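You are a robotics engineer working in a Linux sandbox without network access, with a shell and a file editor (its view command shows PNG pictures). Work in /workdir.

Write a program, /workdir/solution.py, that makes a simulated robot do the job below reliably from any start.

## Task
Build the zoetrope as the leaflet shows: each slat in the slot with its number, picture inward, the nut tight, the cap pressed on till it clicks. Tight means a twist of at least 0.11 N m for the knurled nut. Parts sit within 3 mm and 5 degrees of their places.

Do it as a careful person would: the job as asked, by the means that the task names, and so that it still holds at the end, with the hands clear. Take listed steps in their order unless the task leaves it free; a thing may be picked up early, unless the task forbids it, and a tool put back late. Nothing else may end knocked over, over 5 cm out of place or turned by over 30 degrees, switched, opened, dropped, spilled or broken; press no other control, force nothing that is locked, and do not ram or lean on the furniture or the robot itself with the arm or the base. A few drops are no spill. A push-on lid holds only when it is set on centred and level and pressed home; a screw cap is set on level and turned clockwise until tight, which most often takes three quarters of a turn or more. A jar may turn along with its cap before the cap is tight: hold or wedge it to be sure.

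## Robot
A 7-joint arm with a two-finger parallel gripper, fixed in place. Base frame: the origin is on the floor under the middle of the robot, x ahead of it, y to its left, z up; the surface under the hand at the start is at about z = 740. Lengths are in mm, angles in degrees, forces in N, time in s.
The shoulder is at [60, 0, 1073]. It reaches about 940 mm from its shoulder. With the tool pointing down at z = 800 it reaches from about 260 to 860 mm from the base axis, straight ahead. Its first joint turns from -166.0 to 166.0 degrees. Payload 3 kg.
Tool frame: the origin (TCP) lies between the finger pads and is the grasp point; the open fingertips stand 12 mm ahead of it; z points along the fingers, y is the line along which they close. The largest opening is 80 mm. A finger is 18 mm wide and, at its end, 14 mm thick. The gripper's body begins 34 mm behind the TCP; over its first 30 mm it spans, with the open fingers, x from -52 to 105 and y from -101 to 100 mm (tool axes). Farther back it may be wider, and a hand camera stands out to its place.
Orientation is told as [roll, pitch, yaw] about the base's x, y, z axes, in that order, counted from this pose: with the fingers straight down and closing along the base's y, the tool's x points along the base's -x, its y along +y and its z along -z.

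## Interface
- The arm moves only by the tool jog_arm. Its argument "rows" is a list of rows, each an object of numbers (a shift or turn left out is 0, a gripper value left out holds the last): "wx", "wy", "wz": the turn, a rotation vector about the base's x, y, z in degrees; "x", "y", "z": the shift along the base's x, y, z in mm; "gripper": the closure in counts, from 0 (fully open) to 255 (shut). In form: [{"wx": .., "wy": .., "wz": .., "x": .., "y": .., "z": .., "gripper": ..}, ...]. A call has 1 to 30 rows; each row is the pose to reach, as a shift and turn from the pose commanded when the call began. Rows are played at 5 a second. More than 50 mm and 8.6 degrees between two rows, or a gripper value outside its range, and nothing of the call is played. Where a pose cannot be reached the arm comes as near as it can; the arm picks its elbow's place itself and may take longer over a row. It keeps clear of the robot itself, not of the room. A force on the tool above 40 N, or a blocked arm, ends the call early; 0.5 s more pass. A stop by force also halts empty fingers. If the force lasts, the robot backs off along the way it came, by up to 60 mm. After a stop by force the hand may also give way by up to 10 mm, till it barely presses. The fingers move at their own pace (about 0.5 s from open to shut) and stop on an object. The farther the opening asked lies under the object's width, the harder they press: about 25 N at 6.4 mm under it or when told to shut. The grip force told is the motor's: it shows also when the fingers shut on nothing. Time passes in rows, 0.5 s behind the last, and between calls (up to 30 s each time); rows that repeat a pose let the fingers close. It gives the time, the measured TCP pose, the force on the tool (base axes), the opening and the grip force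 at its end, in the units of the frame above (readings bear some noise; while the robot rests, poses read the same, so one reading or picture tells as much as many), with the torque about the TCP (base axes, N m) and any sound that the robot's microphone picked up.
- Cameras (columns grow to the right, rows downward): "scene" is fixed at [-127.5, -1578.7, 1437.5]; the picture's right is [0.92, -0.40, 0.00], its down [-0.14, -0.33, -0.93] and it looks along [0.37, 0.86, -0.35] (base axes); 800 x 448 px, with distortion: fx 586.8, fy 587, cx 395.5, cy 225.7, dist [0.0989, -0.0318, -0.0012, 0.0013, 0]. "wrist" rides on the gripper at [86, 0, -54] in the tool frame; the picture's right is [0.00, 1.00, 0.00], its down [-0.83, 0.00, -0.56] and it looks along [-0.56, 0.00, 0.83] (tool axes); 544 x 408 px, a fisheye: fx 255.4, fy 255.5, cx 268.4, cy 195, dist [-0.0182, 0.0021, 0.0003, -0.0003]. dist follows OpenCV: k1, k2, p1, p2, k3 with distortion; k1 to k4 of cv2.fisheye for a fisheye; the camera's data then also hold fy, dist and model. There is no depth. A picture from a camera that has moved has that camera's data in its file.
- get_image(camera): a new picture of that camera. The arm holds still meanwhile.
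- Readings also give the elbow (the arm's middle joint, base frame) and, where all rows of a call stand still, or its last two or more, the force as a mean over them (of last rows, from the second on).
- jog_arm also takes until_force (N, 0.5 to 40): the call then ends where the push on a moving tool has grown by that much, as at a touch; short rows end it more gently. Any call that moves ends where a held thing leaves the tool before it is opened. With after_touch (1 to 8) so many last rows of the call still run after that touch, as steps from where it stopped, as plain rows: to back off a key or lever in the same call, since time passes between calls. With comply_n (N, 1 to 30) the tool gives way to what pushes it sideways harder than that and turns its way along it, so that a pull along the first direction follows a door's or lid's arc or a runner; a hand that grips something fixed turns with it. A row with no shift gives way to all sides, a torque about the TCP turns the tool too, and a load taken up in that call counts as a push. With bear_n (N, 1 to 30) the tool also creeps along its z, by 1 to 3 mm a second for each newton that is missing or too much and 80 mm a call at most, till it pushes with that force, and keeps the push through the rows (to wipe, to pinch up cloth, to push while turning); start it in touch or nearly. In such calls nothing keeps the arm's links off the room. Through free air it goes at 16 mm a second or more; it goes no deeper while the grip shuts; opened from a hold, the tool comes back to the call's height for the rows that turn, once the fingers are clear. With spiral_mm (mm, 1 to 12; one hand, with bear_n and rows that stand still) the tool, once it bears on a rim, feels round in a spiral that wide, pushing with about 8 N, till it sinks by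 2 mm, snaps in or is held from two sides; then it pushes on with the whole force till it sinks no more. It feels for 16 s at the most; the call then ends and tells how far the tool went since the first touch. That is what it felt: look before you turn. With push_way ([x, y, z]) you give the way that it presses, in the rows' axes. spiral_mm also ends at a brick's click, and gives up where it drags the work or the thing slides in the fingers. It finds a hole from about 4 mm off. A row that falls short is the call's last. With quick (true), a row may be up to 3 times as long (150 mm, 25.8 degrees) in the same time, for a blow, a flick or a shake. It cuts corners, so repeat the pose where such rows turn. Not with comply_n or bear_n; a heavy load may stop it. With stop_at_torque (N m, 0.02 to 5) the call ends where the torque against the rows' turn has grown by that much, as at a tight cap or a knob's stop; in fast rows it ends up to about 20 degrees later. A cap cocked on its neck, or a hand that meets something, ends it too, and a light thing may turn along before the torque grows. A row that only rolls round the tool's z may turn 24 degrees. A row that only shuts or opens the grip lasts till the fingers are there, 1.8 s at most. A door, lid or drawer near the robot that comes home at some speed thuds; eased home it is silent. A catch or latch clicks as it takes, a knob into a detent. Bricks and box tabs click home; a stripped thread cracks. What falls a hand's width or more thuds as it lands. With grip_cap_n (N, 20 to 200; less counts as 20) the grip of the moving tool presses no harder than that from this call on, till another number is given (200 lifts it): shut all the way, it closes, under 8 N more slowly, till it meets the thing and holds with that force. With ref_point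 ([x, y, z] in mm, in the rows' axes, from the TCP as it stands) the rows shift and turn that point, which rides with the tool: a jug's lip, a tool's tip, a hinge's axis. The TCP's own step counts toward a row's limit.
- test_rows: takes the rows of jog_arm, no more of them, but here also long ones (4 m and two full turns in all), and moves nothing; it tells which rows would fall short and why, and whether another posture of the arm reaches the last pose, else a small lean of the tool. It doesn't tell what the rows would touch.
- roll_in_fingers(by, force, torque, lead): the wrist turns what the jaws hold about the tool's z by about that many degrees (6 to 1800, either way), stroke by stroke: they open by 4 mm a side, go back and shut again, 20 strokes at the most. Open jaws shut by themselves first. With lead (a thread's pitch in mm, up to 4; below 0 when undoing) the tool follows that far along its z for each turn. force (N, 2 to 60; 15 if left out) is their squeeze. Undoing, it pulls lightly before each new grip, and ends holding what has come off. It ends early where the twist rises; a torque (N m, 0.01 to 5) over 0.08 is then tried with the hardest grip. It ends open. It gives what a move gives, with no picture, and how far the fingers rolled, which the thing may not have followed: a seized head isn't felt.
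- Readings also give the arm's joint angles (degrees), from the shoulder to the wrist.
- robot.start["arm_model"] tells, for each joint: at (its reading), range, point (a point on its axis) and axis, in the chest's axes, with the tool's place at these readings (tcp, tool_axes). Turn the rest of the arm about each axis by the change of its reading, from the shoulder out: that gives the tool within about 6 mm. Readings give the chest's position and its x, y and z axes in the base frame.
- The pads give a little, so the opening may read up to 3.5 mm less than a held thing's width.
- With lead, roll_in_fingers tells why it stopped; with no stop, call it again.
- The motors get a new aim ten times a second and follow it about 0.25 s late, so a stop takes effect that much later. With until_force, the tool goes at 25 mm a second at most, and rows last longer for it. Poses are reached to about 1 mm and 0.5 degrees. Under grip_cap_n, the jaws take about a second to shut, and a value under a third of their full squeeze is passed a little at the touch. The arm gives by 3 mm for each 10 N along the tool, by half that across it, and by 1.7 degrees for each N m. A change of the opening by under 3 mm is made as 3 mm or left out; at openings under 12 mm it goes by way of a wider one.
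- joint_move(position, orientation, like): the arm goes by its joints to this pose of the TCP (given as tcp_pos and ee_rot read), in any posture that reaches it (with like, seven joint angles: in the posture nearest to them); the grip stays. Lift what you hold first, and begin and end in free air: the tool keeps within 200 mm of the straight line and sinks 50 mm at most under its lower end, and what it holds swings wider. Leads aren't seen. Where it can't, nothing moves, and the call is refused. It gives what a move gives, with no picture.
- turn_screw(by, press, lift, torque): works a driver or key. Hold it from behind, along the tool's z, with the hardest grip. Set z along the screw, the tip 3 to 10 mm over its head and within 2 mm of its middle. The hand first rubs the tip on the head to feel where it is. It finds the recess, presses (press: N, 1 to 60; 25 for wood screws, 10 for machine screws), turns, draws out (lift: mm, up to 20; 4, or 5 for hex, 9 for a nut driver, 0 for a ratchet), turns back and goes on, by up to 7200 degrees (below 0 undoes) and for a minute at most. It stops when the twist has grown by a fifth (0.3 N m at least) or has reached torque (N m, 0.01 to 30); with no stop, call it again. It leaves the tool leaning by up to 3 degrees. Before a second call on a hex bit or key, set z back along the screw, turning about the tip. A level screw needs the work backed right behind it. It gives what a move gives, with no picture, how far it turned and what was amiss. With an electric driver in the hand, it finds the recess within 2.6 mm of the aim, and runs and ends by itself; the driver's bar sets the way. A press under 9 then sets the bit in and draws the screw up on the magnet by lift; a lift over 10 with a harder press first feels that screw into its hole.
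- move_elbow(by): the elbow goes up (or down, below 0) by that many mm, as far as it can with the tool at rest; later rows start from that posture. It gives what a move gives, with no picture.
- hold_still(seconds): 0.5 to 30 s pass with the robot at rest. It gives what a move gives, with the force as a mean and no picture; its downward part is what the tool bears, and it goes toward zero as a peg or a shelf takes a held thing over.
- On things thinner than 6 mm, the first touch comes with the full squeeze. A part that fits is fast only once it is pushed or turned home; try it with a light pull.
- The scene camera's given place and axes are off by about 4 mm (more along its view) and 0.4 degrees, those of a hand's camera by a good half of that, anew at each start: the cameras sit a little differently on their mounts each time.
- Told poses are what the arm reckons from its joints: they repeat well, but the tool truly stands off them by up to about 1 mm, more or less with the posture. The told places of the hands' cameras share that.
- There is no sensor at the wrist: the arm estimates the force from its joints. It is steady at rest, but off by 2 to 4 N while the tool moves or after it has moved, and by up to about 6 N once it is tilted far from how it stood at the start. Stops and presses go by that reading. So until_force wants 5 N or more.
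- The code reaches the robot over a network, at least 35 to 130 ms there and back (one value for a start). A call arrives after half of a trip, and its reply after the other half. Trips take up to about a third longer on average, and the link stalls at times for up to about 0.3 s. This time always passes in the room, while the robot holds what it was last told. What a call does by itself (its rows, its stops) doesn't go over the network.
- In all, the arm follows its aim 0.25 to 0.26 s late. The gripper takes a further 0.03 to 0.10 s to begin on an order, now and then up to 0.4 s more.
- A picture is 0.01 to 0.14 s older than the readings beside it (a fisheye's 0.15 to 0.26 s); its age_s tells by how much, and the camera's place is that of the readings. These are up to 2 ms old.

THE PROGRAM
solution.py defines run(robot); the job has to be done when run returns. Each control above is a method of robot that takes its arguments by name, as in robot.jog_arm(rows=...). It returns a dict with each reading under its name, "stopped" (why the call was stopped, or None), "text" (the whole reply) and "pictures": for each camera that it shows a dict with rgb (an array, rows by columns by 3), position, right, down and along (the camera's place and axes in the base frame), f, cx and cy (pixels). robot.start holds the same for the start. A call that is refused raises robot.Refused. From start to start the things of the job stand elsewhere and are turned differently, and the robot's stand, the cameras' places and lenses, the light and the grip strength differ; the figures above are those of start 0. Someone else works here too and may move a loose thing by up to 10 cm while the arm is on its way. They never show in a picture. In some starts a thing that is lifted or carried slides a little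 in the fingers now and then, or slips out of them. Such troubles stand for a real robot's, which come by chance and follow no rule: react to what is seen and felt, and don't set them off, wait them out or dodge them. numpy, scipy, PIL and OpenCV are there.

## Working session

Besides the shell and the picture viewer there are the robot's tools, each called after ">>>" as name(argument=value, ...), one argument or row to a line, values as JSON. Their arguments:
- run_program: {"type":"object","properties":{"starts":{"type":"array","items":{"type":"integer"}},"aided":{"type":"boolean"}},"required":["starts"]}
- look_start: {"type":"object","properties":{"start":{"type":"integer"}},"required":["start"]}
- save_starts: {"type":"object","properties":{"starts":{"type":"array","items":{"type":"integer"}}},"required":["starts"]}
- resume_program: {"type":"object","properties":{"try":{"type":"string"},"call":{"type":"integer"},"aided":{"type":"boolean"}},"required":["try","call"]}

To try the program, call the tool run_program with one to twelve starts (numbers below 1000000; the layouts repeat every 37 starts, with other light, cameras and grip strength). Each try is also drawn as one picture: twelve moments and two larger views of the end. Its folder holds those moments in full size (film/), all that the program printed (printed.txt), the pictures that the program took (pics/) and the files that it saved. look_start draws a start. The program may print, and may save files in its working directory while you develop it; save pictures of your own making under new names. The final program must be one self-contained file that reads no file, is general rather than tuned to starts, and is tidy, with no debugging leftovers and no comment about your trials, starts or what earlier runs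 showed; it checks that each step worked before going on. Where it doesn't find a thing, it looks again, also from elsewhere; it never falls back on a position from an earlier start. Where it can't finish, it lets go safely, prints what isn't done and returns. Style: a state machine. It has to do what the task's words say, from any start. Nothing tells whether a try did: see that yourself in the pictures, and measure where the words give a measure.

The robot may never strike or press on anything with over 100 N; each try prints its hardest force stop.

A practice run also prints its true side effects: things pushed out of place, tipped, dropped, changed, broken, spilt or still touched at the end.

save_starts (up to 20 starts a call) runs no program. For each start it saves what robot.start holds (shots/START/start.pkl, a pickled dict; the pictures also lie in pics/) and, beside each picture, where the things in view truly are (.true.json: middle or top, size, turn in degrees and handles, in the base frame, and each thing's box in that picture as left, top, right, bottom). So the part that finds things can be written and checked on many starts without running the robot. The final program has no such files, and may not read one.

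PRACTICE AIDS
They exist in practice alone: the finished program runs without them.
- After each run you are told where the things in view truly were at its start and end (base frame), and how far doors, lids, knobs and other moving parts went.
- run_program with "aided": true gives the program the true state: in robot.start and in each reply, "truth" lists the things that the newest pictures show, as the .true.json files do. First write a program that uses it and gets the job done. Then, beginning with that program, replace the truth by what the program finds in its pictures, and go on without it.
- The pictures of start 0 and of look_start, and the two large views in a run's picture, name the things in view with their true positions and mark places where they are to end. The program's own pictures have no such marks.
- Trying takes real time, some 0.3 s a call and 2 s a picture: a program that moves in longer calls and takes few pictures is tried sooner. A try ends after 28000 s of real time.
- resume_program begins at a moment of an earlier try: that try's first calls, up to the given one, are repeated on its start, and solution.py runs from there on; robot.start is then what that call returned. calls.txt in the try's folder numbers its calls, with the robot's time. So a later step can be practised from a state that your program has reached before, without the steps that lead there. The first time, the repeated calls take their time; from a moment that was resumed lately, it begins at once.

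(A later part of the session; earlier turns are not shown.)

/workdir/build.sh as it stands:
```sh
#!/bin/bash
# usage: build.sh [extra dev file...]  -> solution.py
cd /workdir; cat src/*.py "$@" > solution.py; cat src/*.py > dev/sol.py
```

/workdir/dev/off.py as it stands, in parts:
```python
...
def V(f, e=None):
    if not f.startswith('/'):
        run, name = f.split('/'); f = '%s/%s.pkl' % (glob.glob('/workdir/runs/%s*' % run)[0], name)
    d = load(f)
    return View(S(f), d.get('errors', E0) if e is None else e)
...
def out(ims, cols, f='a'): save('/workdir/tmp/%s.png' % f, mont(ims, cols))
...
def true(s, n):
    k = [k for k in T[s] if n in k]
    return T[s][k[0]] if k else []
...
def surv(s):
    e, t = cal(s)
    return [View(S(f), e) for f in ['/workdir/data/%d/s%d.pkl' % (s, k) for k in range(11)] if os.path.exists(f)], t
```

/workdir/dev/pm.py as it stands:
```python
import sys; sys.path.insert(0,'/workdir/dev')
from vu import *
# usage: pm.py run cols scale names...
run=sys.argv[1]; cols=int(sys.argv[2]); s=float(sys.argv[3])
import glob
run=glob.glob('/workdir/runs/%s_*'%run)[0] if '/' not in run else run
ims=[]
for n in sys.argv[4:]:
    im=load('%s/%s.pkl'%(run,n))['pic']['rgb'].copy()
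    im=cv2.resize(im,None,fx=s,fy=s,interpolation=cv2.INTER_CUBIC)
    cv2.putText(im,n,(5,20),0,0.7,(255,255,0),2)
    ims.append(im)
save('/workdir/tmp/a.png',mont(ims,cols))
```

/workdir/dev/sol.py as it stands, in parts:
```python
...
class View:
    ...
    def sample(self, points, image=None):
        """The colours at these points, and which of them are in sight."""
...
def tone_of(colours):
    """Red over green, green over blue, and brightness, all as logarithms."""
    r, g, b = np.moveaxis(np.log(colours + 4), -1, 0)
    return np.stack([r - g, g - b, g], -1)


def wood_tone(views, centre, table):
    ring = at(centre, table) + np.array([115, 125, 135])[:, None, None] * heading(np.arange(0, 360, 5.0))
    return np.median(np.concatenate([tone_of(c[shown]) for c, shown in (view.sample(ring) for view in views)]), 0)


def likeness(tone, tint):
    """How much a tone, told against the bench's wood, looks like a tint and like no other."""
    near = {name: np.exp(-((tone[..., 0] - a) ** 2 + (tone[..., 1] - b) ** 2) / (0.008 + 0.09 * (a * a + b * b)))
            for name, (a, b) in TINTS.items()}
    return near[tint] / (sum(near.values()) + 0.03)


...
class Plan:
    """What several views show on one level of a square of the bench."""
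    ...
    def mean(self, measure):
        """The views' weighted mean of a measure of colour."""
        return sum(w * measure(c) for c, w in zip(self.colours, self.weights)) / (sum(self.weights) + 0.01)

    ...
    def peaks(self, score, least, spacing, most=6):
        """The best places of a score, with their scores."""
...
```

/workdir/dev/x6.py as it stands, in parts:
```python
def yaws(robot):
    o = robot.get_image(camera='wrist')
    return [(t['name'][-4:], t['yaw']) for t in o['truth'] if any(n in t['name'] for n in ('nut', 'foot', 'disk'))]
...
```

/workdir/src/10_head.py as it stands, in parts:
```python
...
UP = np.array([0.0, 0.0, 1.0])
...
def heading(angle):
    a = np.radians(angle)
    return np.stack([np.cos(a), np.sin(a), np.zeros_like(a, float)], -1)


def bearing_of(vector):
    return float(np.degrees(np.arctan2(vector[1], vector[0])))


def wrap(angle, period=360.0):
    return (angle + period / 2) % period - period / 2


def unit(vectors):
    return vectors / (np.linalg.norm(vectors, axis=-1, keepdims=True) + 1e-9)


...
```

```bash
cd /workdir && cat > src/15_kit.py <<'E'
# ---------------------------------------------------------------- the kit

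@dataclass(frozen=True)
class Part:
    """A round part: its tint, radius, height, the radius of its hole, and the height of the grip on it."""
    name: str
    tint: str
    radius: float
    height: float
    hole: float
    grip: float


COLUMN = Part("column", "brown", 18, 36, 4.2, 24)
BEARING = Part("bearing", "grey", 15, 10, 4.0, 13.5)
DISK = Part("disk", "brown", 16, 34, 4.2, 28)
COLLAR = Part("collar", "grey", 12, 9, 4.2, 13.5)
NUT = Part("nut", "brass", 14, 14, 3.1, 13.5)
CAP = Part("cap", "red", 9, 18, 0, 16)

FOOT_RADIUS, FOOT_EDGE, FOOT_TOP, SPINDLE_TOP = 67, 8.3, 22, 137
DISK_RADIUS, DISK_FLOOR, DISK_RIM, SLOT_RADIUS = 100.5, 6.2, 14.7, 87.9
HOOP_INNER, HOOP_OUTER, HOOP_SKIRT, HOOP_HEIGHT = 83.4, 98.2, 99.5, 14
SLAT_WIDTH, SLAT_THICK, SLAT_HEIGHT = 41, 5, 96
PANEL_WIDTH, PANEL_BOTTOM, PANEL_TOP = 38, 20, 65.5
RACK_FLOOR, RACK_PITCH, RACK_LENGTH, RACK_WIDTH, RACK_HEIGHT = 6, 52, 320, 56, 19
LEAFLET_WIDTH, LEAFLET_HEIGHT, LEAFLET_SLOPE = 420, 265, 60


E
cat > dev/t6.py <<'E'
from off import *
def box_score(plan, layers, yaws):
    reach = int(max(np.hypot(max(abs(b[1]), abs(b[2])), max(abs(b[3]), abs(b[4]))) for _, boxes in layers for b in boxes) / plan.step)
    x, y = np.mgrid[-reach:reach + 1, -reach:reach + 1] * plan.step
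    scores = []
    for yaw in yaws:
        c, s = heading(yaw)[:2]
        u, v, total = c * x + s * y, c * y - s * x, 0
        for image, boxes in layers:
            kernel = 0
            for weight, u0, u1, v0, v1 in boxes:
                inside = (u >= u0) & (u <= u1) & (v >= v0) & (v <= v1)
                kernel = kernel + weight * inside / inside.sum()
            total = total + cv2.filter2D(image.astype(np.float32), -1, kernel)
        scores.append(total)
    return np.max(scores, 0), yaws[np.argmax(scores, 0)]
def hull(plan, measure):
    v = np.array([np.where(w > 0, measure(c), 2) for c, w in zip(plan.colours, plan.weights)]).min(0)
    return np.where(v > 1.5, 0, v)
ims=[]
for s in map(int, sys.argv[1:]) if len(sys.argv)>1 else range(37):
    vs, t = surv(s); t0 = time.time()
    d=np.array(true(s,'disk')[0]['centre']); f=np.array(true(s,'foot')[0]['centre'])
    wood = wood_tone(vs, d, t)
    front = bearing_of(f - d) - 90 - 15
    top = Plan(vs, f, t + 97, 560, 3.0, wood)
    dark = hull(top, lambda c: np.clip((wood[2] - 0.5 - np.log(c.max(-1) + 4)) / 0.4, 0, 1))
    mid = Plan(vs, f, t + 66, 560, 3.0, wood)
    white = mid.mean(lambda c: np.clip((np.log(c.min(-1) + 4) - wood[2] + 0.4) / 0.3, 0, 1))
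    vk = (np.arange(6) - 2.5) * 52
    dashes = [(1 / 6, -3.5, 3.5, v - 18, v + 18) for v in vk]
    sc, yw = box_score(top, [(dark, dashes + [(-.5, 14, 26, -150, 150), (-.5, -26, -14, -150, 150), (-.15, -4, 4, 160, 200), (-.15, -4, 4, -200, -160)]), (white, [(w/2, -1, 7, a, b) for w, _, _, a, b in dashes])], front + np.arange(-44, 45, 2.0))
    P = top.peaks(sc, 0.1, 200, 3)
    line = '%d' % s
    sl = np.array([x['centre'] for x in true(s, 'slat')])
    for p, v in P:
        i = tuple(np.round((p - top.grid[0, 0])[:2] / 3).astype(int)); y = yw[i]
        pts = p + vk[:, None] * heading(y + 90)
        e = np.linalg.norm(pts[:, None, :2] - sl[None, :, :2], axis=2).min(1)
        line += ' | %.2f dy %d err %s' % (v, wrap(y - front), e.round().astype(int))
    low = Plan(vs, f, t + 2, 700, 4.0, wood)
    pale = hull(low, lambda c: 1 - likeness(tone_of(c) - wood, 'wood')) * low.mean(lambda c: np.clip((np.log(c.max(-1) + 4) - wood[2] + 0.6) / 0.3, 0, 1))
    sc, yw = box_score(low, [(pale, [(1, -50, -2, -208, 208), (-1, 2, 24, -208, 208), (-.5, -50, 10, 214, 240), (-.5, -50, 10, -240, -214)])], front + np.arange(-44, 45, 2.0))
    P = low.peaks(sc, 0.05, 200, 2)
    im = low.mean(lambda c: c.transpose(2,0,1)).transpose(1,2,0).clip(0,255).astype(np.uint8).copy()
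    for p, v in P:
        i = tuple(np.round((p - low.grid[0, 0])[:2] / 4).astype(int)); y = yw[i]
        line += ' L %.2f %s %d' % (v, p[:2], y)
        a, b = [tuple(((p + k * 210 * heading(y + 90) - low.grid[0, 0])[1::-1] / 4).round().astype(int)) for k in (-1, 1)]
        cv2.line(im, a, b, (255, 0, 0), 1)
    ims += [im[::-1,::-1], (pale*255).astype(np.uint8)[::-1,::-1], cv2.resize((dark*255).astype(np.uint8)[::-1,::-1],(351,351))]
    print(line, '%.1fs' % (time.time() - t0))
out(ims[:18], 6)
E
./build.sh; cd dev; python3 t6.py
```

```text
0 | 0.49 dy -2 err [0 0 0 0 0 0] | 0.49 dy 8 err [325 322 318 320 331 349] | 0.47 dy 12 err [152 190 234 238 222 216] L 0.84 [ 691. -100.] -169 L 0.72 [ -73. -512.] -197 2.9s
1 | 0.96 dy -22 err [2 2 2 2 2 2] | 0.92 dy -12 err [5 4 3 3 1 1] | 0.45 dy -24 err [242 215 199 195 194 192] L 0.76 [701. 567.] -133 L 0.63 [-179.  231.] -89 2.8s
2 | 0.65 dy -2 err [4 3 2 1 1 2] | 0.53 dy -16 err [299 312 328 352 381 415] | 0.47 dy -4 err [380 377 375 372 370 370] L 0.81 [684. 154.] -191 L 0.75 [ -60. -522.] -193 2.8s
3 | 0.85 dy 18 err [2 1 1 1 1 1] | 0.82 dy 18 err [3 2 2 2 2 2] | 0.45 dy 24 err [173 179 185 191 207 233] L 0.76 [525. 576.] -131 L 0.38 [233. 356.] -133 3.0s
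4 | 0.73 dy 16 err [5 4 5 4 4 4] | 0.48 dy 8 err [50  2  3  2  2  2] | 0.45 dy -24 err [303 266 233 206 179 151] L 0.69 [422. 610.] -127 L 0.37 [ 274. -222.] -179 2.7s
5 | 0.86 dy -4 err [1 2 2 3 2 3] | 0.78 dy -2 err [2 3 2 2 2 3] | 0.48 dy 8 err [184 195 206 220 245 261] L 0.78 [485. 652.] -139 L 0.57 [921. 540.] -135 2.2s
6 | 0.83 dy 12 err [54  7  8  7  8  9] | 0.65 dy -2 err [8 8 7 7 6 6] | 0.48 dy -22 err [330 313 296 278 253 220] L 0.72 [710. 433.] -140 L 0.33 [318. 349.] -126 2.5s
7 | 0.76 dy -18 err [11 10 11 10 11 11] | 0.57 dy -12 err [10 10 10  9 10 10] | 0.45 dy -26 err [187 193 213 226 197 179] L 0.79 [582. 577.] -135 L 0.49 [  2. 257.] -71 2.8s
8 | 0.50 dy -22 err [2 2 2 2 2 3] | 0.48 dy -12 err [200 212 236 241 209 186] | 0.45 dy 8 err [255 266 282 297 313 328] L 0.82 [496. 555.] -133 L 0.48 [972. 415.] -131 2.9s
9 | 1.01 dy 2 err [3 3 3 3 3 3] | 1.00 dy 0 err [3 2 2 2 2 2] | 0.44 dy 8 err [156 164 146 145 150 155] L 0.65 [632. 534.] -131 L 0.41 [544. 994.] -135 2.8s
10 | 0.46 dy 18 err [206 239 216 199 195 191] | 0.45 dy -24 err [462 434 407 380 354 326] | 0.41 dy 8 err [3 3 3 3 3 3] L 0.80 [571. 523.] -133 L 0.57 [507. 951.] -135 2.9s
11 | 0.95 dy 16 err [2 1 1 2 2 2] | 0.82 dy 4 err [3 2 2 2 2 2] | 0.46 dy 10 err [190 220 206 204 210 216] L 0.73 [671. 463.] -136 L 0.32 [303. 291.] -124 2.6s
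12 | 0.97 dy 16 err [4 4 4 4 4 4] | 0.77 dy 14 err [3 3 3 3 3 3] | 0.43 dy 8 err [149 141 134 140 164 152] L 0.67 [539. 586.] -137 L 0.37 [1023.  434.] -135 2.8s
13 | 0.76 dy -10 err [4 4 4 4 3 3] | 0.62 dy -20 err [3 2 3 4 4 5] | 0.49 dy 42 err [545 504 463 421 380 338] L 0.74 [567. 443.] -134 L 0.52 [-245.  231.] -90 3.0s
14 | 1.10 dy -4 err [3 2 2 3 2 2] | 0.71 dy -14 err [1 1 1 1 1 2] | 0.47 dy -12 err [123 141 173 213 233 210] L 0.76 [537. 556.] -136 L 0.49 [-199.  192.] -78 3.0s
15 | 0.48 dy -38 err [259 274 290 305 322 337] | 0.47 dy -32 err [393 382 372 361 351 341] | 0.46 dy -6 err [126 134 142 164 198 223] L 0.76 [664.  73.] -168 L 0.64 [ -64. -503.] -198 3.1s
16 | 0.62 dy 16 err [5 4 3 1 0 1] | 0.52 dy 14 err [2 1 1 1 1 1] | 0.45 dy 14 err [172 171 170 183 208 219] L 0.76 [711. -75.] -182 L 0.68 [  67. -303.] -236 3.1s
17 | 0.48 dy -20 err [493 471 449 432 421 417] | 0.48 dy -20 err [419 417 421 405 387 373] | 0.48 dy -16 err [215 201 175 163 152 142] L 0.79 [ 681. -223.] -192 L 0.67 [ -75. -503.] -198 3.0s
18 | 0.84 dy -16 err [2 2 2 2 2 2] | 0.76 dy -6 err [2 2 1 1 2 2] | 0.49 dy 38 err [616 574 532 489 449 411] L 0.78 [490. 609.] -130 L 0.49 [-198.  193.] -78 3.1s
19 | 1.11 dy 24 err [3 3 3 4 4 4] | 0.99 dy 14 err [1 0 1 2 1 2] | 0.52 dy -28 err [414 372 331 290 253 223] L 0.67 [508. 634.] -135 L 0.57 [984. 542.] -135 2.7s
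20 | 0.59 dy 2 err [2 2 3 3 4 5] | 0.50 dy 4 err [3 2 2 2 2 2] | 0.46 dy 18 err [179 160 151 159 172 186] L 0.72 [626. 538.] -130 L 0.43 [258. 430.] -130 3.2s
21 | 0.56 dy 10 err [3 2 3 2 3 3] | 0.47 dy 24 err [186 236 229 216 215 226] | 0.43 dy 2 err [449 441 433 425 419 419] L 0.58 [ 320. -646.] -216 L 0.56 [ 816. -502.] -226 3.4s
22 | 0.92 dy -6 err [6 4 5 5 5 4] | 0.83 dy -10 err [4 4 4 5 5 6] | 0.45 dy -12 err [169 163 159 170 195 163] L 0.74 [420. 678.] -142 L 0.46 [912. 534.] -130 3.3s
23 | 0.65 dy 4 err [2 1 1 1 2 2] | 0.60 dy 4 err [4 3 3 3 4 4] | 0.48 dy 8 err [335 339 346 360 382 400] L 0.72 [717. -95.] -181 L 0.69 [ -63. -507.] -197 3.4s
24 | 0.61 dy -6 err [3 3 3 4 4 6] | 0.45 dy -4 err [4 4 4 4 5 5] | 0.44 dy -6 err [160 165 186 191 170 164] L 0.72 [844. -83.] -176 L 0.30 [532. -11.] -156 3.3s
25 | 0.54 dy 44 err [9 9 9 9 9 9] | 0.46 dy 32 err [3 5 5 5 6 6] | 0.46 dy 42 err [131 144 163 153 160 168] L 0.52 [447. 580.] -128 L 0.49 [823. 560.] -136 3.2s
26 | 0.47 dy 14 err [150 159 167 185 214 236] | 0.44 dy 6 err [7 5 4 3 2 2] | 0.42 dy 38 err [278 288 307 330 352 375] L 0.76 [520. 515.] -129 L 0.44 [1016.  375.] -131 3.2s
27 | 0.79 dy 24 err [4 3 3 3 3 3] | 0.46 dy 32 err [188 224 260 238 226 226] | 0.44 dy 26 err [361 357 354 351 347 343] L 0.80 [599. 519.] -129 L 0.48 [535. 927.] -135 3.1s
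28 | 0.59 dy 8 err [3 2 2 2 1 1] | 0.57 dy 18 err [1 2 1 1 3 3] | 0.45 dy 8 err [199 167 145 141 142 142] L 0.74 [ 696. -185.] -184 L 0.67 [  88. -289.] -234 3.0s
29 | 0.80 dy 12 err [5 6 5 6 5 6] | 0.75 dy 16 err [4 5 4 5 4 4] | 0.44 dy 18 err [126 127 148 181 161 117] L 0.80 [579. 633.] -135 L 0.41 [-97. 981.] -169 3.2s
30 | 0.59 dy 12 err [1 0 1 0 1 0] | 0.57 dy 10 err [5 4 4 4 4 4] | 0.47 dy -34 err [243 295 347 399 451 503] L 0.80 [557. 497.] -132 L 0.34 [241. 293.] -132 3.3s
31 | 0.71 dy -4 err [2 2 2 2 1 1] | 0.53 dy 14 err [1 1 1 2 2 2] | 0.47 dy 16 err [190 221 188 167 159 169] L 0.77 [673. 383.] -126 L 0.57 [573. 815.] -136 3.0s
32 | 0.93 dy 12 err [5 4 5 4 4 4] | 0.81 dy 10 err [57  5  5  5  6  6] | 0.46 dy 6 err [283 278 277 287 305 289] L 0.73 [755. 461.] -126 L 0.46 [ 51. 881.] -164 2.9s
33 | 0.95 dy 18 err [1 1 1 1 1 1] | 0.84 dy 22 err [1 0 1 1 1 1] | 0.47 dy 14 err [  1   3  52 104 156 208] L 0.72 [534. 557.] -134 L 0.36 [226. 381.] -140 3.0s
34 | 0.89 dy -10 err [3 2 2 1 2 2] | 0.69 dy -8 err [1 2 1 1 1 2] | 0.51 dy 44 err [610 567 526 484 442 401] L 0.78 [548. 589.] -138 L 0.50 [-180.  189.] -80 3.0s
35 | 0.64 dy 8 err [49  4  3  4  5  5] | 0.62 dy -4 err [3 3 3 2 2 3] | 0.45 dy 4 err [323 329 330 307 291 284] L 0.64 [769. 431.] -129 L 0.48 [-167.  223.] -97 2.9s
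36 | 0.58 dy -2 err [4 3 3 2 2 2] | 0.55 dy 8 err [1 0 0 1 1 1] | 0.49 dy -40 err [782 820 859 898 937 977] L 0.66 [ 445. -538.] -227 L 0.46 [ 869. -446.] -227 2.8s
```

```bash
cd /workdir/dev; python3 t6.py 0 10 15 21 25 1
```

```text
0 | 0.49 dy -2 err [0 0 0 0 0 0] | 0.49 dy 8 err [325 322 318 320 331 349] | 0.47 dy 12 err [152 190 234 238 222 216] L 0.84 [ 691. -100.] -169 L 0.72 [ -73. -512.] -197 2.8s
10 | 0.46 dy 18 err [206 239 216 199 195 191] | 0.45 dy -24 err [462 434 407 380 354 326] | 0.41 dy 8 err [3 3 3 3 3 3] L 0.80 [571. 523.] -133 L 0.57 [507. 951.] -135 2.6s
15 | 0.48 dy -38 err [259 274 290 305 322 337] | 0.47 dy -32 err [393 382 372 361 351 341] | 0.46 dy -6 err [126 134 142 164 198 223] L 0.76 [664.  73.] -168 L 0.64 [ -64. -503.] -198 2.2s
21 | 0.56 dy 10 err [3 2 3 2 3 3] | 0.47 dy 24 err [186 236 229 216 215 226] | 0.43 dy 2 err [449 441 433 425 419 419] L 0.58 [ 320. -646.] -216 L 0.56 [ 816. -502.] -226 2.4s
25 | 0.54 dy 44 err [9 9 9 9 9 9] | 0.46 dy 32 err [3 5 5 5 6 6] | 0.46 dy 42 err [131 144 163 153 160 168] L 0.52 [447. 580.] -128 L 0.49 [823. 560.] -136 2.9s
1 | 0.96 dy -22 err [2 2 2 2 2 2] | 0.92 dy -12 err [5 4 3 3 1 1] | 0.45 dy -24 err [242 215 199 195 194 192] L 0.76 [701. 567.] -133 L 0.63 [-179.  231.] -89 3.1s
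```

View /workdir/tmp/a.png

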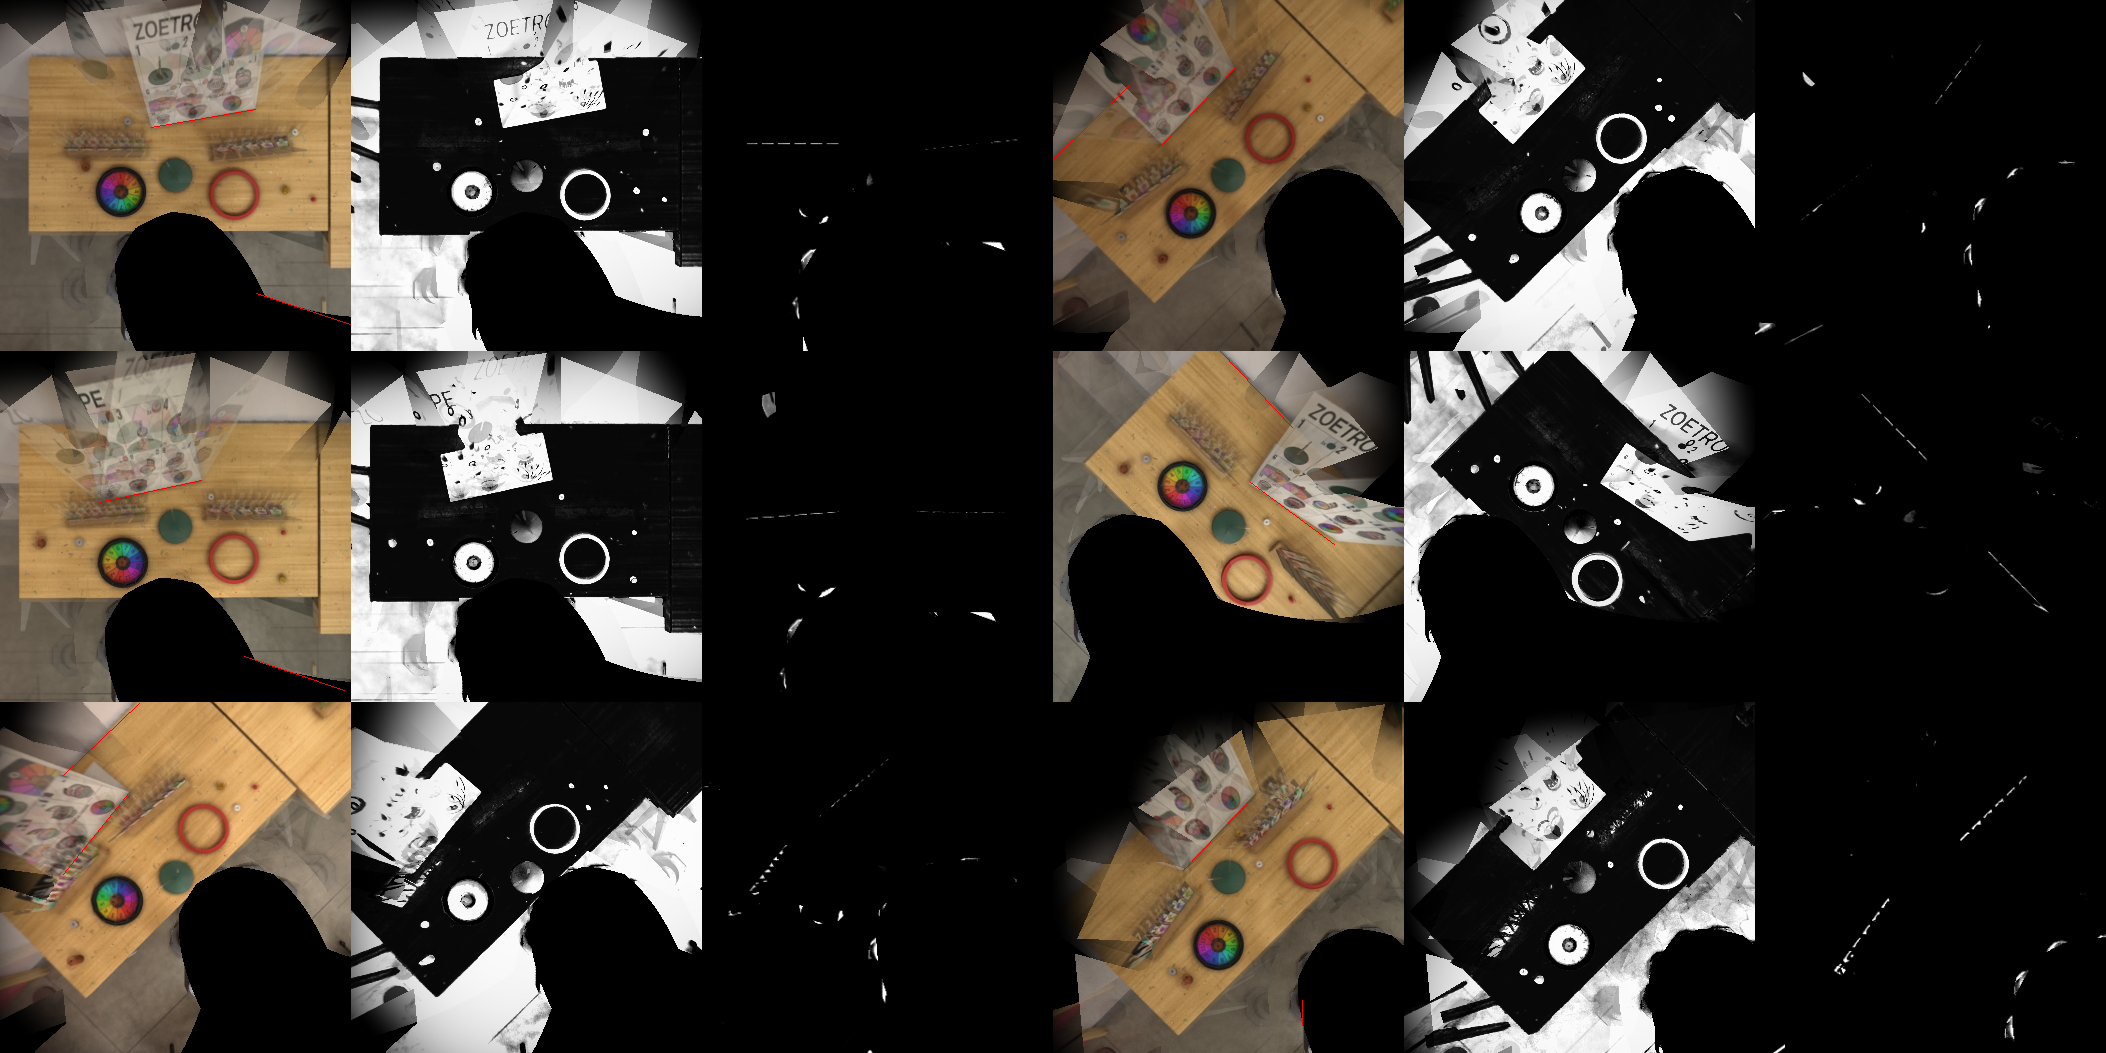

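```bash
cd /workdir; ls runs/030_start0/*.pkl runs/02[3-9]_start0/*.pkl | tr '\n' ' ' | sed 's/runs\///g;s/_start0//g;s/.pkl//g'; python3 dev/pm.py 030 3 1.2 s1e s5e s9e s5h
```

```text
023/a 023/s1a 023/s1b 023/s1c 023/s1d 023/s1e 023/s1f 023/s1g 023/s1h 024/all 024/s10d 024/s10e 024/s10h 024/s11d 024/s11e 024/s11h 024/s12d 024/s12e 024/s12h 024/s2d 024/s2e 024/s2h 024/s3d 024/s3e 024/s3h 024/s4d 024/s4e 024/s4h 024/s5d 024/s5e 024/s5h 024/s6d 024/s6e 024/s6h 024/s7d 024/s7e 024/s7h 024/s8d 024/s8e 024/s8h 024/s9d 024/s9e 024/s9h 025/h0 025/h1 025/h2 025/h3 025/h4 025/h5 025/h6 025/h7 025/j1 025/j3 025/j5 025/j7 026/a 027/a 027/b 027/c 027/d 028/all 028/s10d 028/s10e 028/s10h 028/s11d 028/s11e 028/s11h 028/s12d 028/s12e 028/s12h 028/s1d 028/s1e 028/s1h 028/s2d 028/s2e 028/s2h 028/s3d 028/s3e 028/s3h 028/s4d 028/s4e 028/s4h 028/s5d 028/s5e 028/s5h 028/s6d 028/s6e 028/s6h 028/s7d 028/s7e 028/s7h 028/s8d 028/s8e 028/s8h 028/s9d 028/s9e 028/s9h 029/a 029/all 029/b1 029/b2 029/b3 029/b4 029/b7 029/c1 029/c2 029/c3 029/c4 029/c7 029/h4 029/h5 029/h6 029/h7 029/j1 029/j11 029/j13 029/j3 029/j5 029/j7 029/j9 030/all 030/all0 030/c1 030/c2 030/c3 030/c4 030/h4 030/h5 030/h6 030/h7 030/j1 030/j3 030/j5 030/s10e 030/s10h 030/s11e 030/s11h 030/s12e 030/s12h 030/s1e 030/s1h 030/s2e 030/s2h 030/s3e 030/s3h 030/s4e 030/s4h 030/s5e 030/s5h 030/s6e 030/s6h 030/s7e 030/s7h 030/s8e 030/s8h 030/s9e 030/s9h 
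```

View /workdir/tmp/a.png

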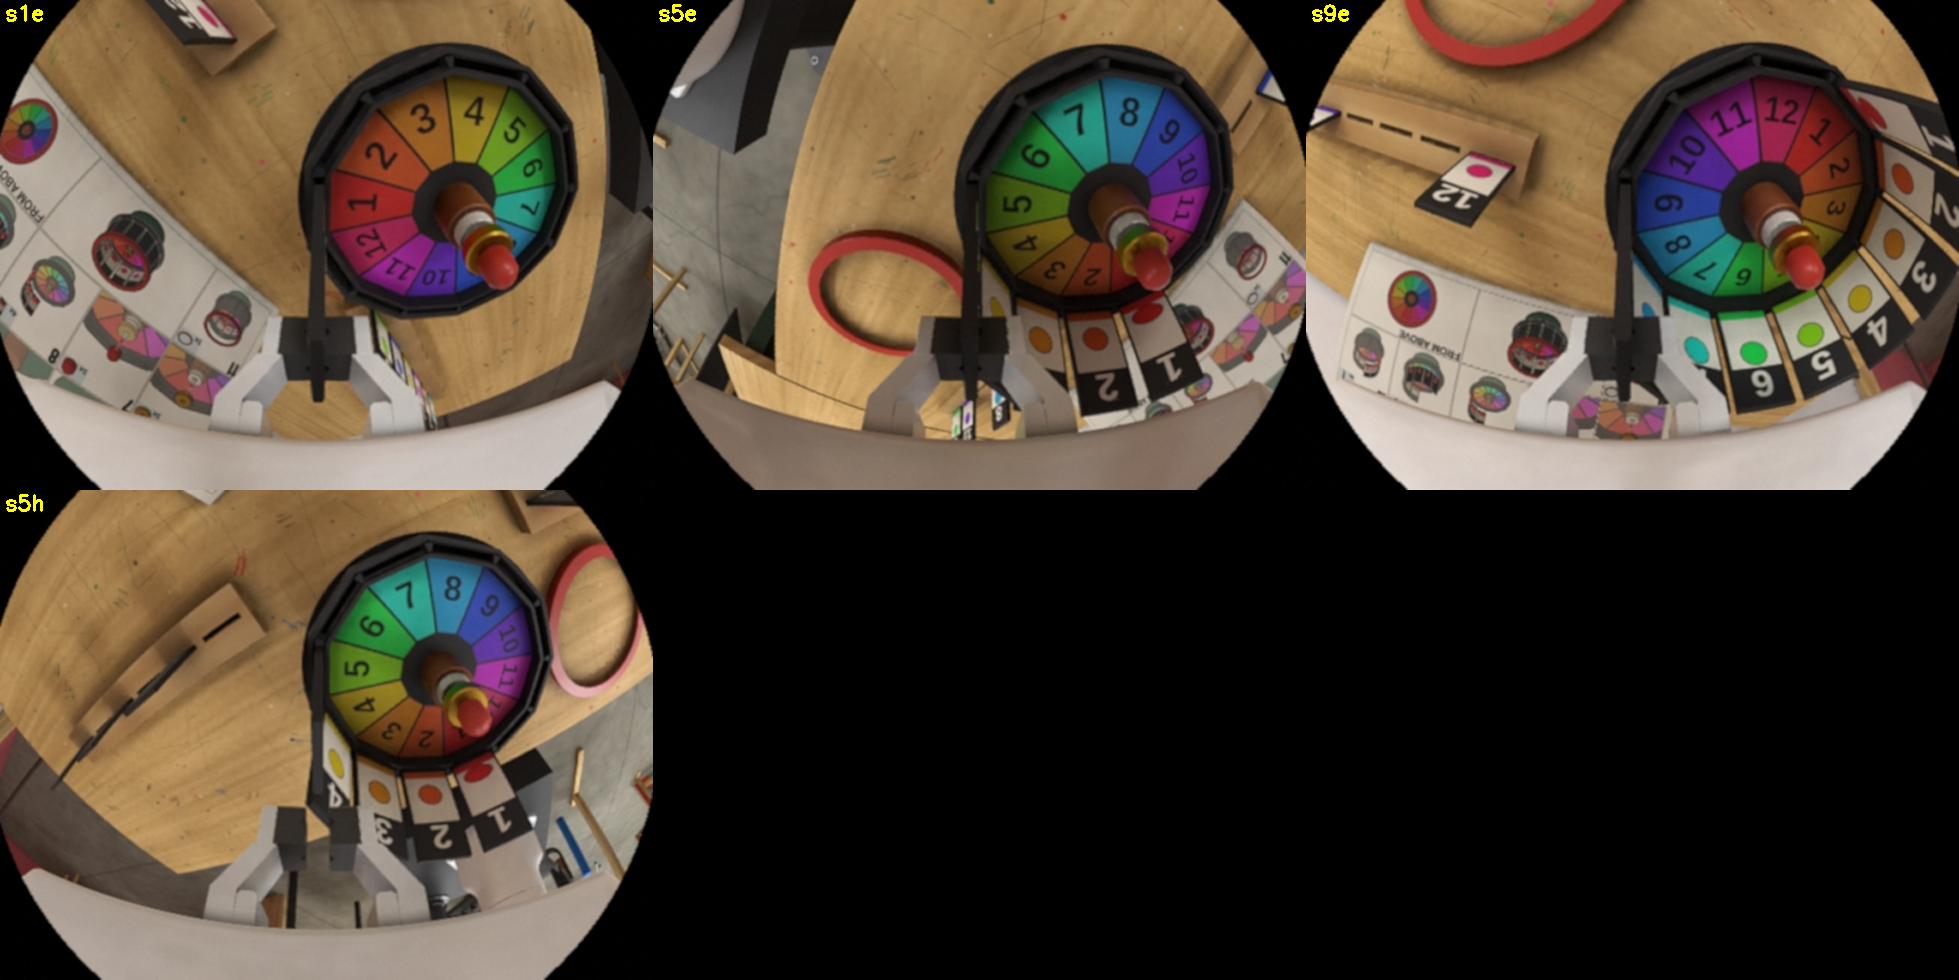

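```bash
cd /workdir; ls runs/01[2-9]_start0/*.pkl runs/02[0-2]_start0/*.pkl | tr '\n' ' ' | sed 's/runs\///g;s/_start0//g;s/.pkl//g'; cat dev/x4r.py dev/x8.py dev/x7.py
```

```text
012/r0 012/r1 013/c0 013/c1 013/c2 013/c3 014/c0 014/c1 014/c2 014/c3 014/c4 014/c5 014/c6 015/c0 015/c1 015/c2 015/c3 015/c4 015/c5 015/c6 015/c7 015/f0 015/f1 015/f2 015/f3 015/f4 015/f5 015/k0 015/k1 015/k2 016/d0 016/d1 016/d3 016/d6 016/h0 016/h1 016/h2 016/h3 017/b1 017/b2 017/b3 017/ba 017/bb 017/bc 017/bd 017/c0 017/c1 017/d1 017/d2 017/d3 017/da 017/db 017/dc 017/dd 018/b1 018/b2 018/b3 018/ba 018/bb 018/bc 018/bd 018/c1 018/c2 018/c3 018/ca 018/cb 018/cc 018/cd 018/d1 018/d2 018/d3 018/da 018/db 018/dc 018/dd 018/n1 018/n2 018/na 018/nb 018/nc 018/nd 019/n1 019/n2 019/na 019/nb 019/nc 019/nd 019/r0 019/r1 019/r2 020/a 020/b 020/r0 020/r1 020/r2 022/k1 022/k2 022/k3 022/ka 022/kb 022/kc 022/kd def run(robot):
    arm, table = resumed(robot)
    table = 739.5
    R = tool_axes(90, 0)
    pick(arm, table, [677, 202], tool_axes(180, 0), [(15, table + 10), (4, table + 10)], 13.5, 30, 'b', 0)
    goto(arm, at(foot, 877 + 13.5 + 6), R, 960); keep(arm, 'b1'); show(arm, 'over')
    lower(arm, 846, 'bear'); keep(arm, 'b2')
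    arm.fingers(46); arm.line(at(foot, 900)); keep(arm, 'b3')
    truth(robot, ['bearing'])
    pick(arm, table, [396, 229], tool_axes(120, 0), [(16, table + 34), (4.15, table + 34)], 30, 32, 'd', 0)
    goto(arm, at(foot, 877 + 30 + 6), R, 960); keep(arm, 'd1')
    lower(arm, 845, 'disk'); keep(arm, 'd2')
    arm.fingers(48); arm.line(at(foot, 920)); keep(arm, 'd3')
    truth(robot, ['disk'])
    pick(arm, table, [635, -464], tool_axes(96, 0), [(12, table + 9), (4, table + 9)], 13.5, 24, 'c', 0)
    goto(arm, at(foot, 877 + 13.5 + 6), R, 960); keep(arm, 'c1'); show(arm, 'over')
    lower(arm, 850, 'collar'); keep(arm, 'c2')
    arm.fingers(40); arm.line(at(foot, 900)); keep(arm, 'c3')
    truth(robot, ['collar'])
    pick(arm, table, [401, -428], tool_axes(0, 0), [(14, table + 14), (3.1, table + 14)], 13.5, 28, 'n', 0)
    goto(arm, at(foot, 877 + 13.5 + 6), R, 960); keep(arm, 'n1'); show(arm, 'over')
    lower(arm, 860, 'nut', 8, 2); keep(arm, 'n2')
    truth(robot, ['nut'])
    show(arm)
SL = {7:(565,415,-90),2:(565,363,-90),11:(565,311,-90),4:(565,259,-90),9:(565,207,-90),5:(565,155,-90),12:(548,-162,-84),1:(554,-214,-84),8:(559,-266,-84),3:(564,-317,-84),10:(570,-369,-84),6:(575,-421,-84)}
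def run(robot):
    arm, table = resumed(robot)
    table = 739.5
    c = np.array([462.1, 12.8])
    zf = table + 74.2
    v = keep(arm, 'a')
    a = drum_guess([v], c, zf); print(a)
    c, a, n = fit_drum([v], c, a, zf, 8); print(c, a, n)
    for k in (1, 2):
        x, y, yaw = SL[k]
        p = np.array([x - 0.6, y, 0])
        R = tool_axes(yaw + (180 if k == 1 else 0))
        front = yaw - 90
        goto(arm, at(p, 875), R, 980); arm.fingers(24)
        keep(arm, 's%da' % k)
        arm.line(at(p, table + 102 - 8), step=15, rest=2); keep(arm, 's%db' % k)
        arm.fingers(0, 3); brief(arm.reply, 'shut'); keep(arm, 's%dc' % k)
        arm.shift([0, 0, 25], step=8); brief(arm.reply, 'up'); keep(arm, 's%dd' % k)
        slot = a - 30 * (k - 1)
        R2 = turn([0, 0, slot + 180 - front]) @ R
        q = at(c, 0) + 87.9 * heading(slot)
        goto(arm, at(q, table + 82.7 + 88 + 8), R2, 990); v = keep(arm, 's%de' % k)
        print(fit_drum([v], c, a, zf, 3), arm.joints)
        for j in range(14):
            arm.shift([0, 0, -2], rest=2); brief(arm.reply)
            if arm.force[2] > 12: break
        keep(arm, 's%df' % k)
        arm.fingers(20); keep(arm, 's%dg' % k)
        arm.shift([0, 0, 50]); v = keep(arm, 's%dh' % k)
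        c, a, n = fit_drum([v], c, a, zf, 3); print(c, a, n)
        o = robot.get_image(camera='wrist')
        print([t for t in o['truth'] if 'slat' in t['name'] and t['centre'][2] > 810])
def brief(r): print('   ', [l for l in r['text'].split('\n') if not l.startswith(('chest','elbow','joint','mean','t:','moment','ee_','stops'))])
def run(robot):
    arm, table = resumed(robot)
    table = 739.5
    foot = np.array([462.1, 12.8, 0])
    arm.line(at(foot, 900), opening=60)
    pick(arm, table, [366, -538], tool_axes(0, 0), [(9, table + 0), (9, table + 12)], 16, 18, 'k', 0)
    brief(arm.reply)
    goto(arm, at(foot, 877 + 16 + 6), tool_axes(90), 960); keep(arm, 'k1'); show(arm, 'over')
    for k in range(22):
        arm.shift([0, 0, -1.5], rest=2)
        brief(arm.reply)
        if arm.force[2] > 30 or arm.reply['stopped']: break
    keep(arm, 'k2')
    arm.fingers(34); arm.line(at(foot, 920)); keep(arm, 'k3')
    truth(robot, ['cap'])
```

```bash
cd /workdir/dev; cat > t7.py <<'E'
from off import *
ims=[]
for n,p in [('015/k2',(498,369,760)),('018/bb',(677,202,745)),('018/cb',(635,-464,745)),('019/nb',(401,-428,748)),('022/kb',(366,-538,748)),('018/bd',None),('018/cd',None),('019/nd',None),('022/kd',None),('018/dd',None),('015/f1',(462,12,860)),('018/b3',(462,12,830)),('018/c3',(462,12,860)),('020/b',(462,12,860)),('022/k3',(462,12,865))]:
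    v=V(n); p=v.shot.place if p is None else np.array(p,float)
    d=unit(p-v.origin); r=unit(np.cross(d,UP)); u=np.cross(d,r)
    k=np.arange(-190,190)*0.17*(2 if 'b3' in n else 1)
    im=v.sample(p+k[None,:,None]*r+k[:,None,None]*u)[0].astype(np.uint8).copy()
    cv2.putText(im,n,(5,20),0,.7,(255,255,0),2); ims.append(im)
out(ims,5)
E
python3 t7.py
```

```text
(no output)
```

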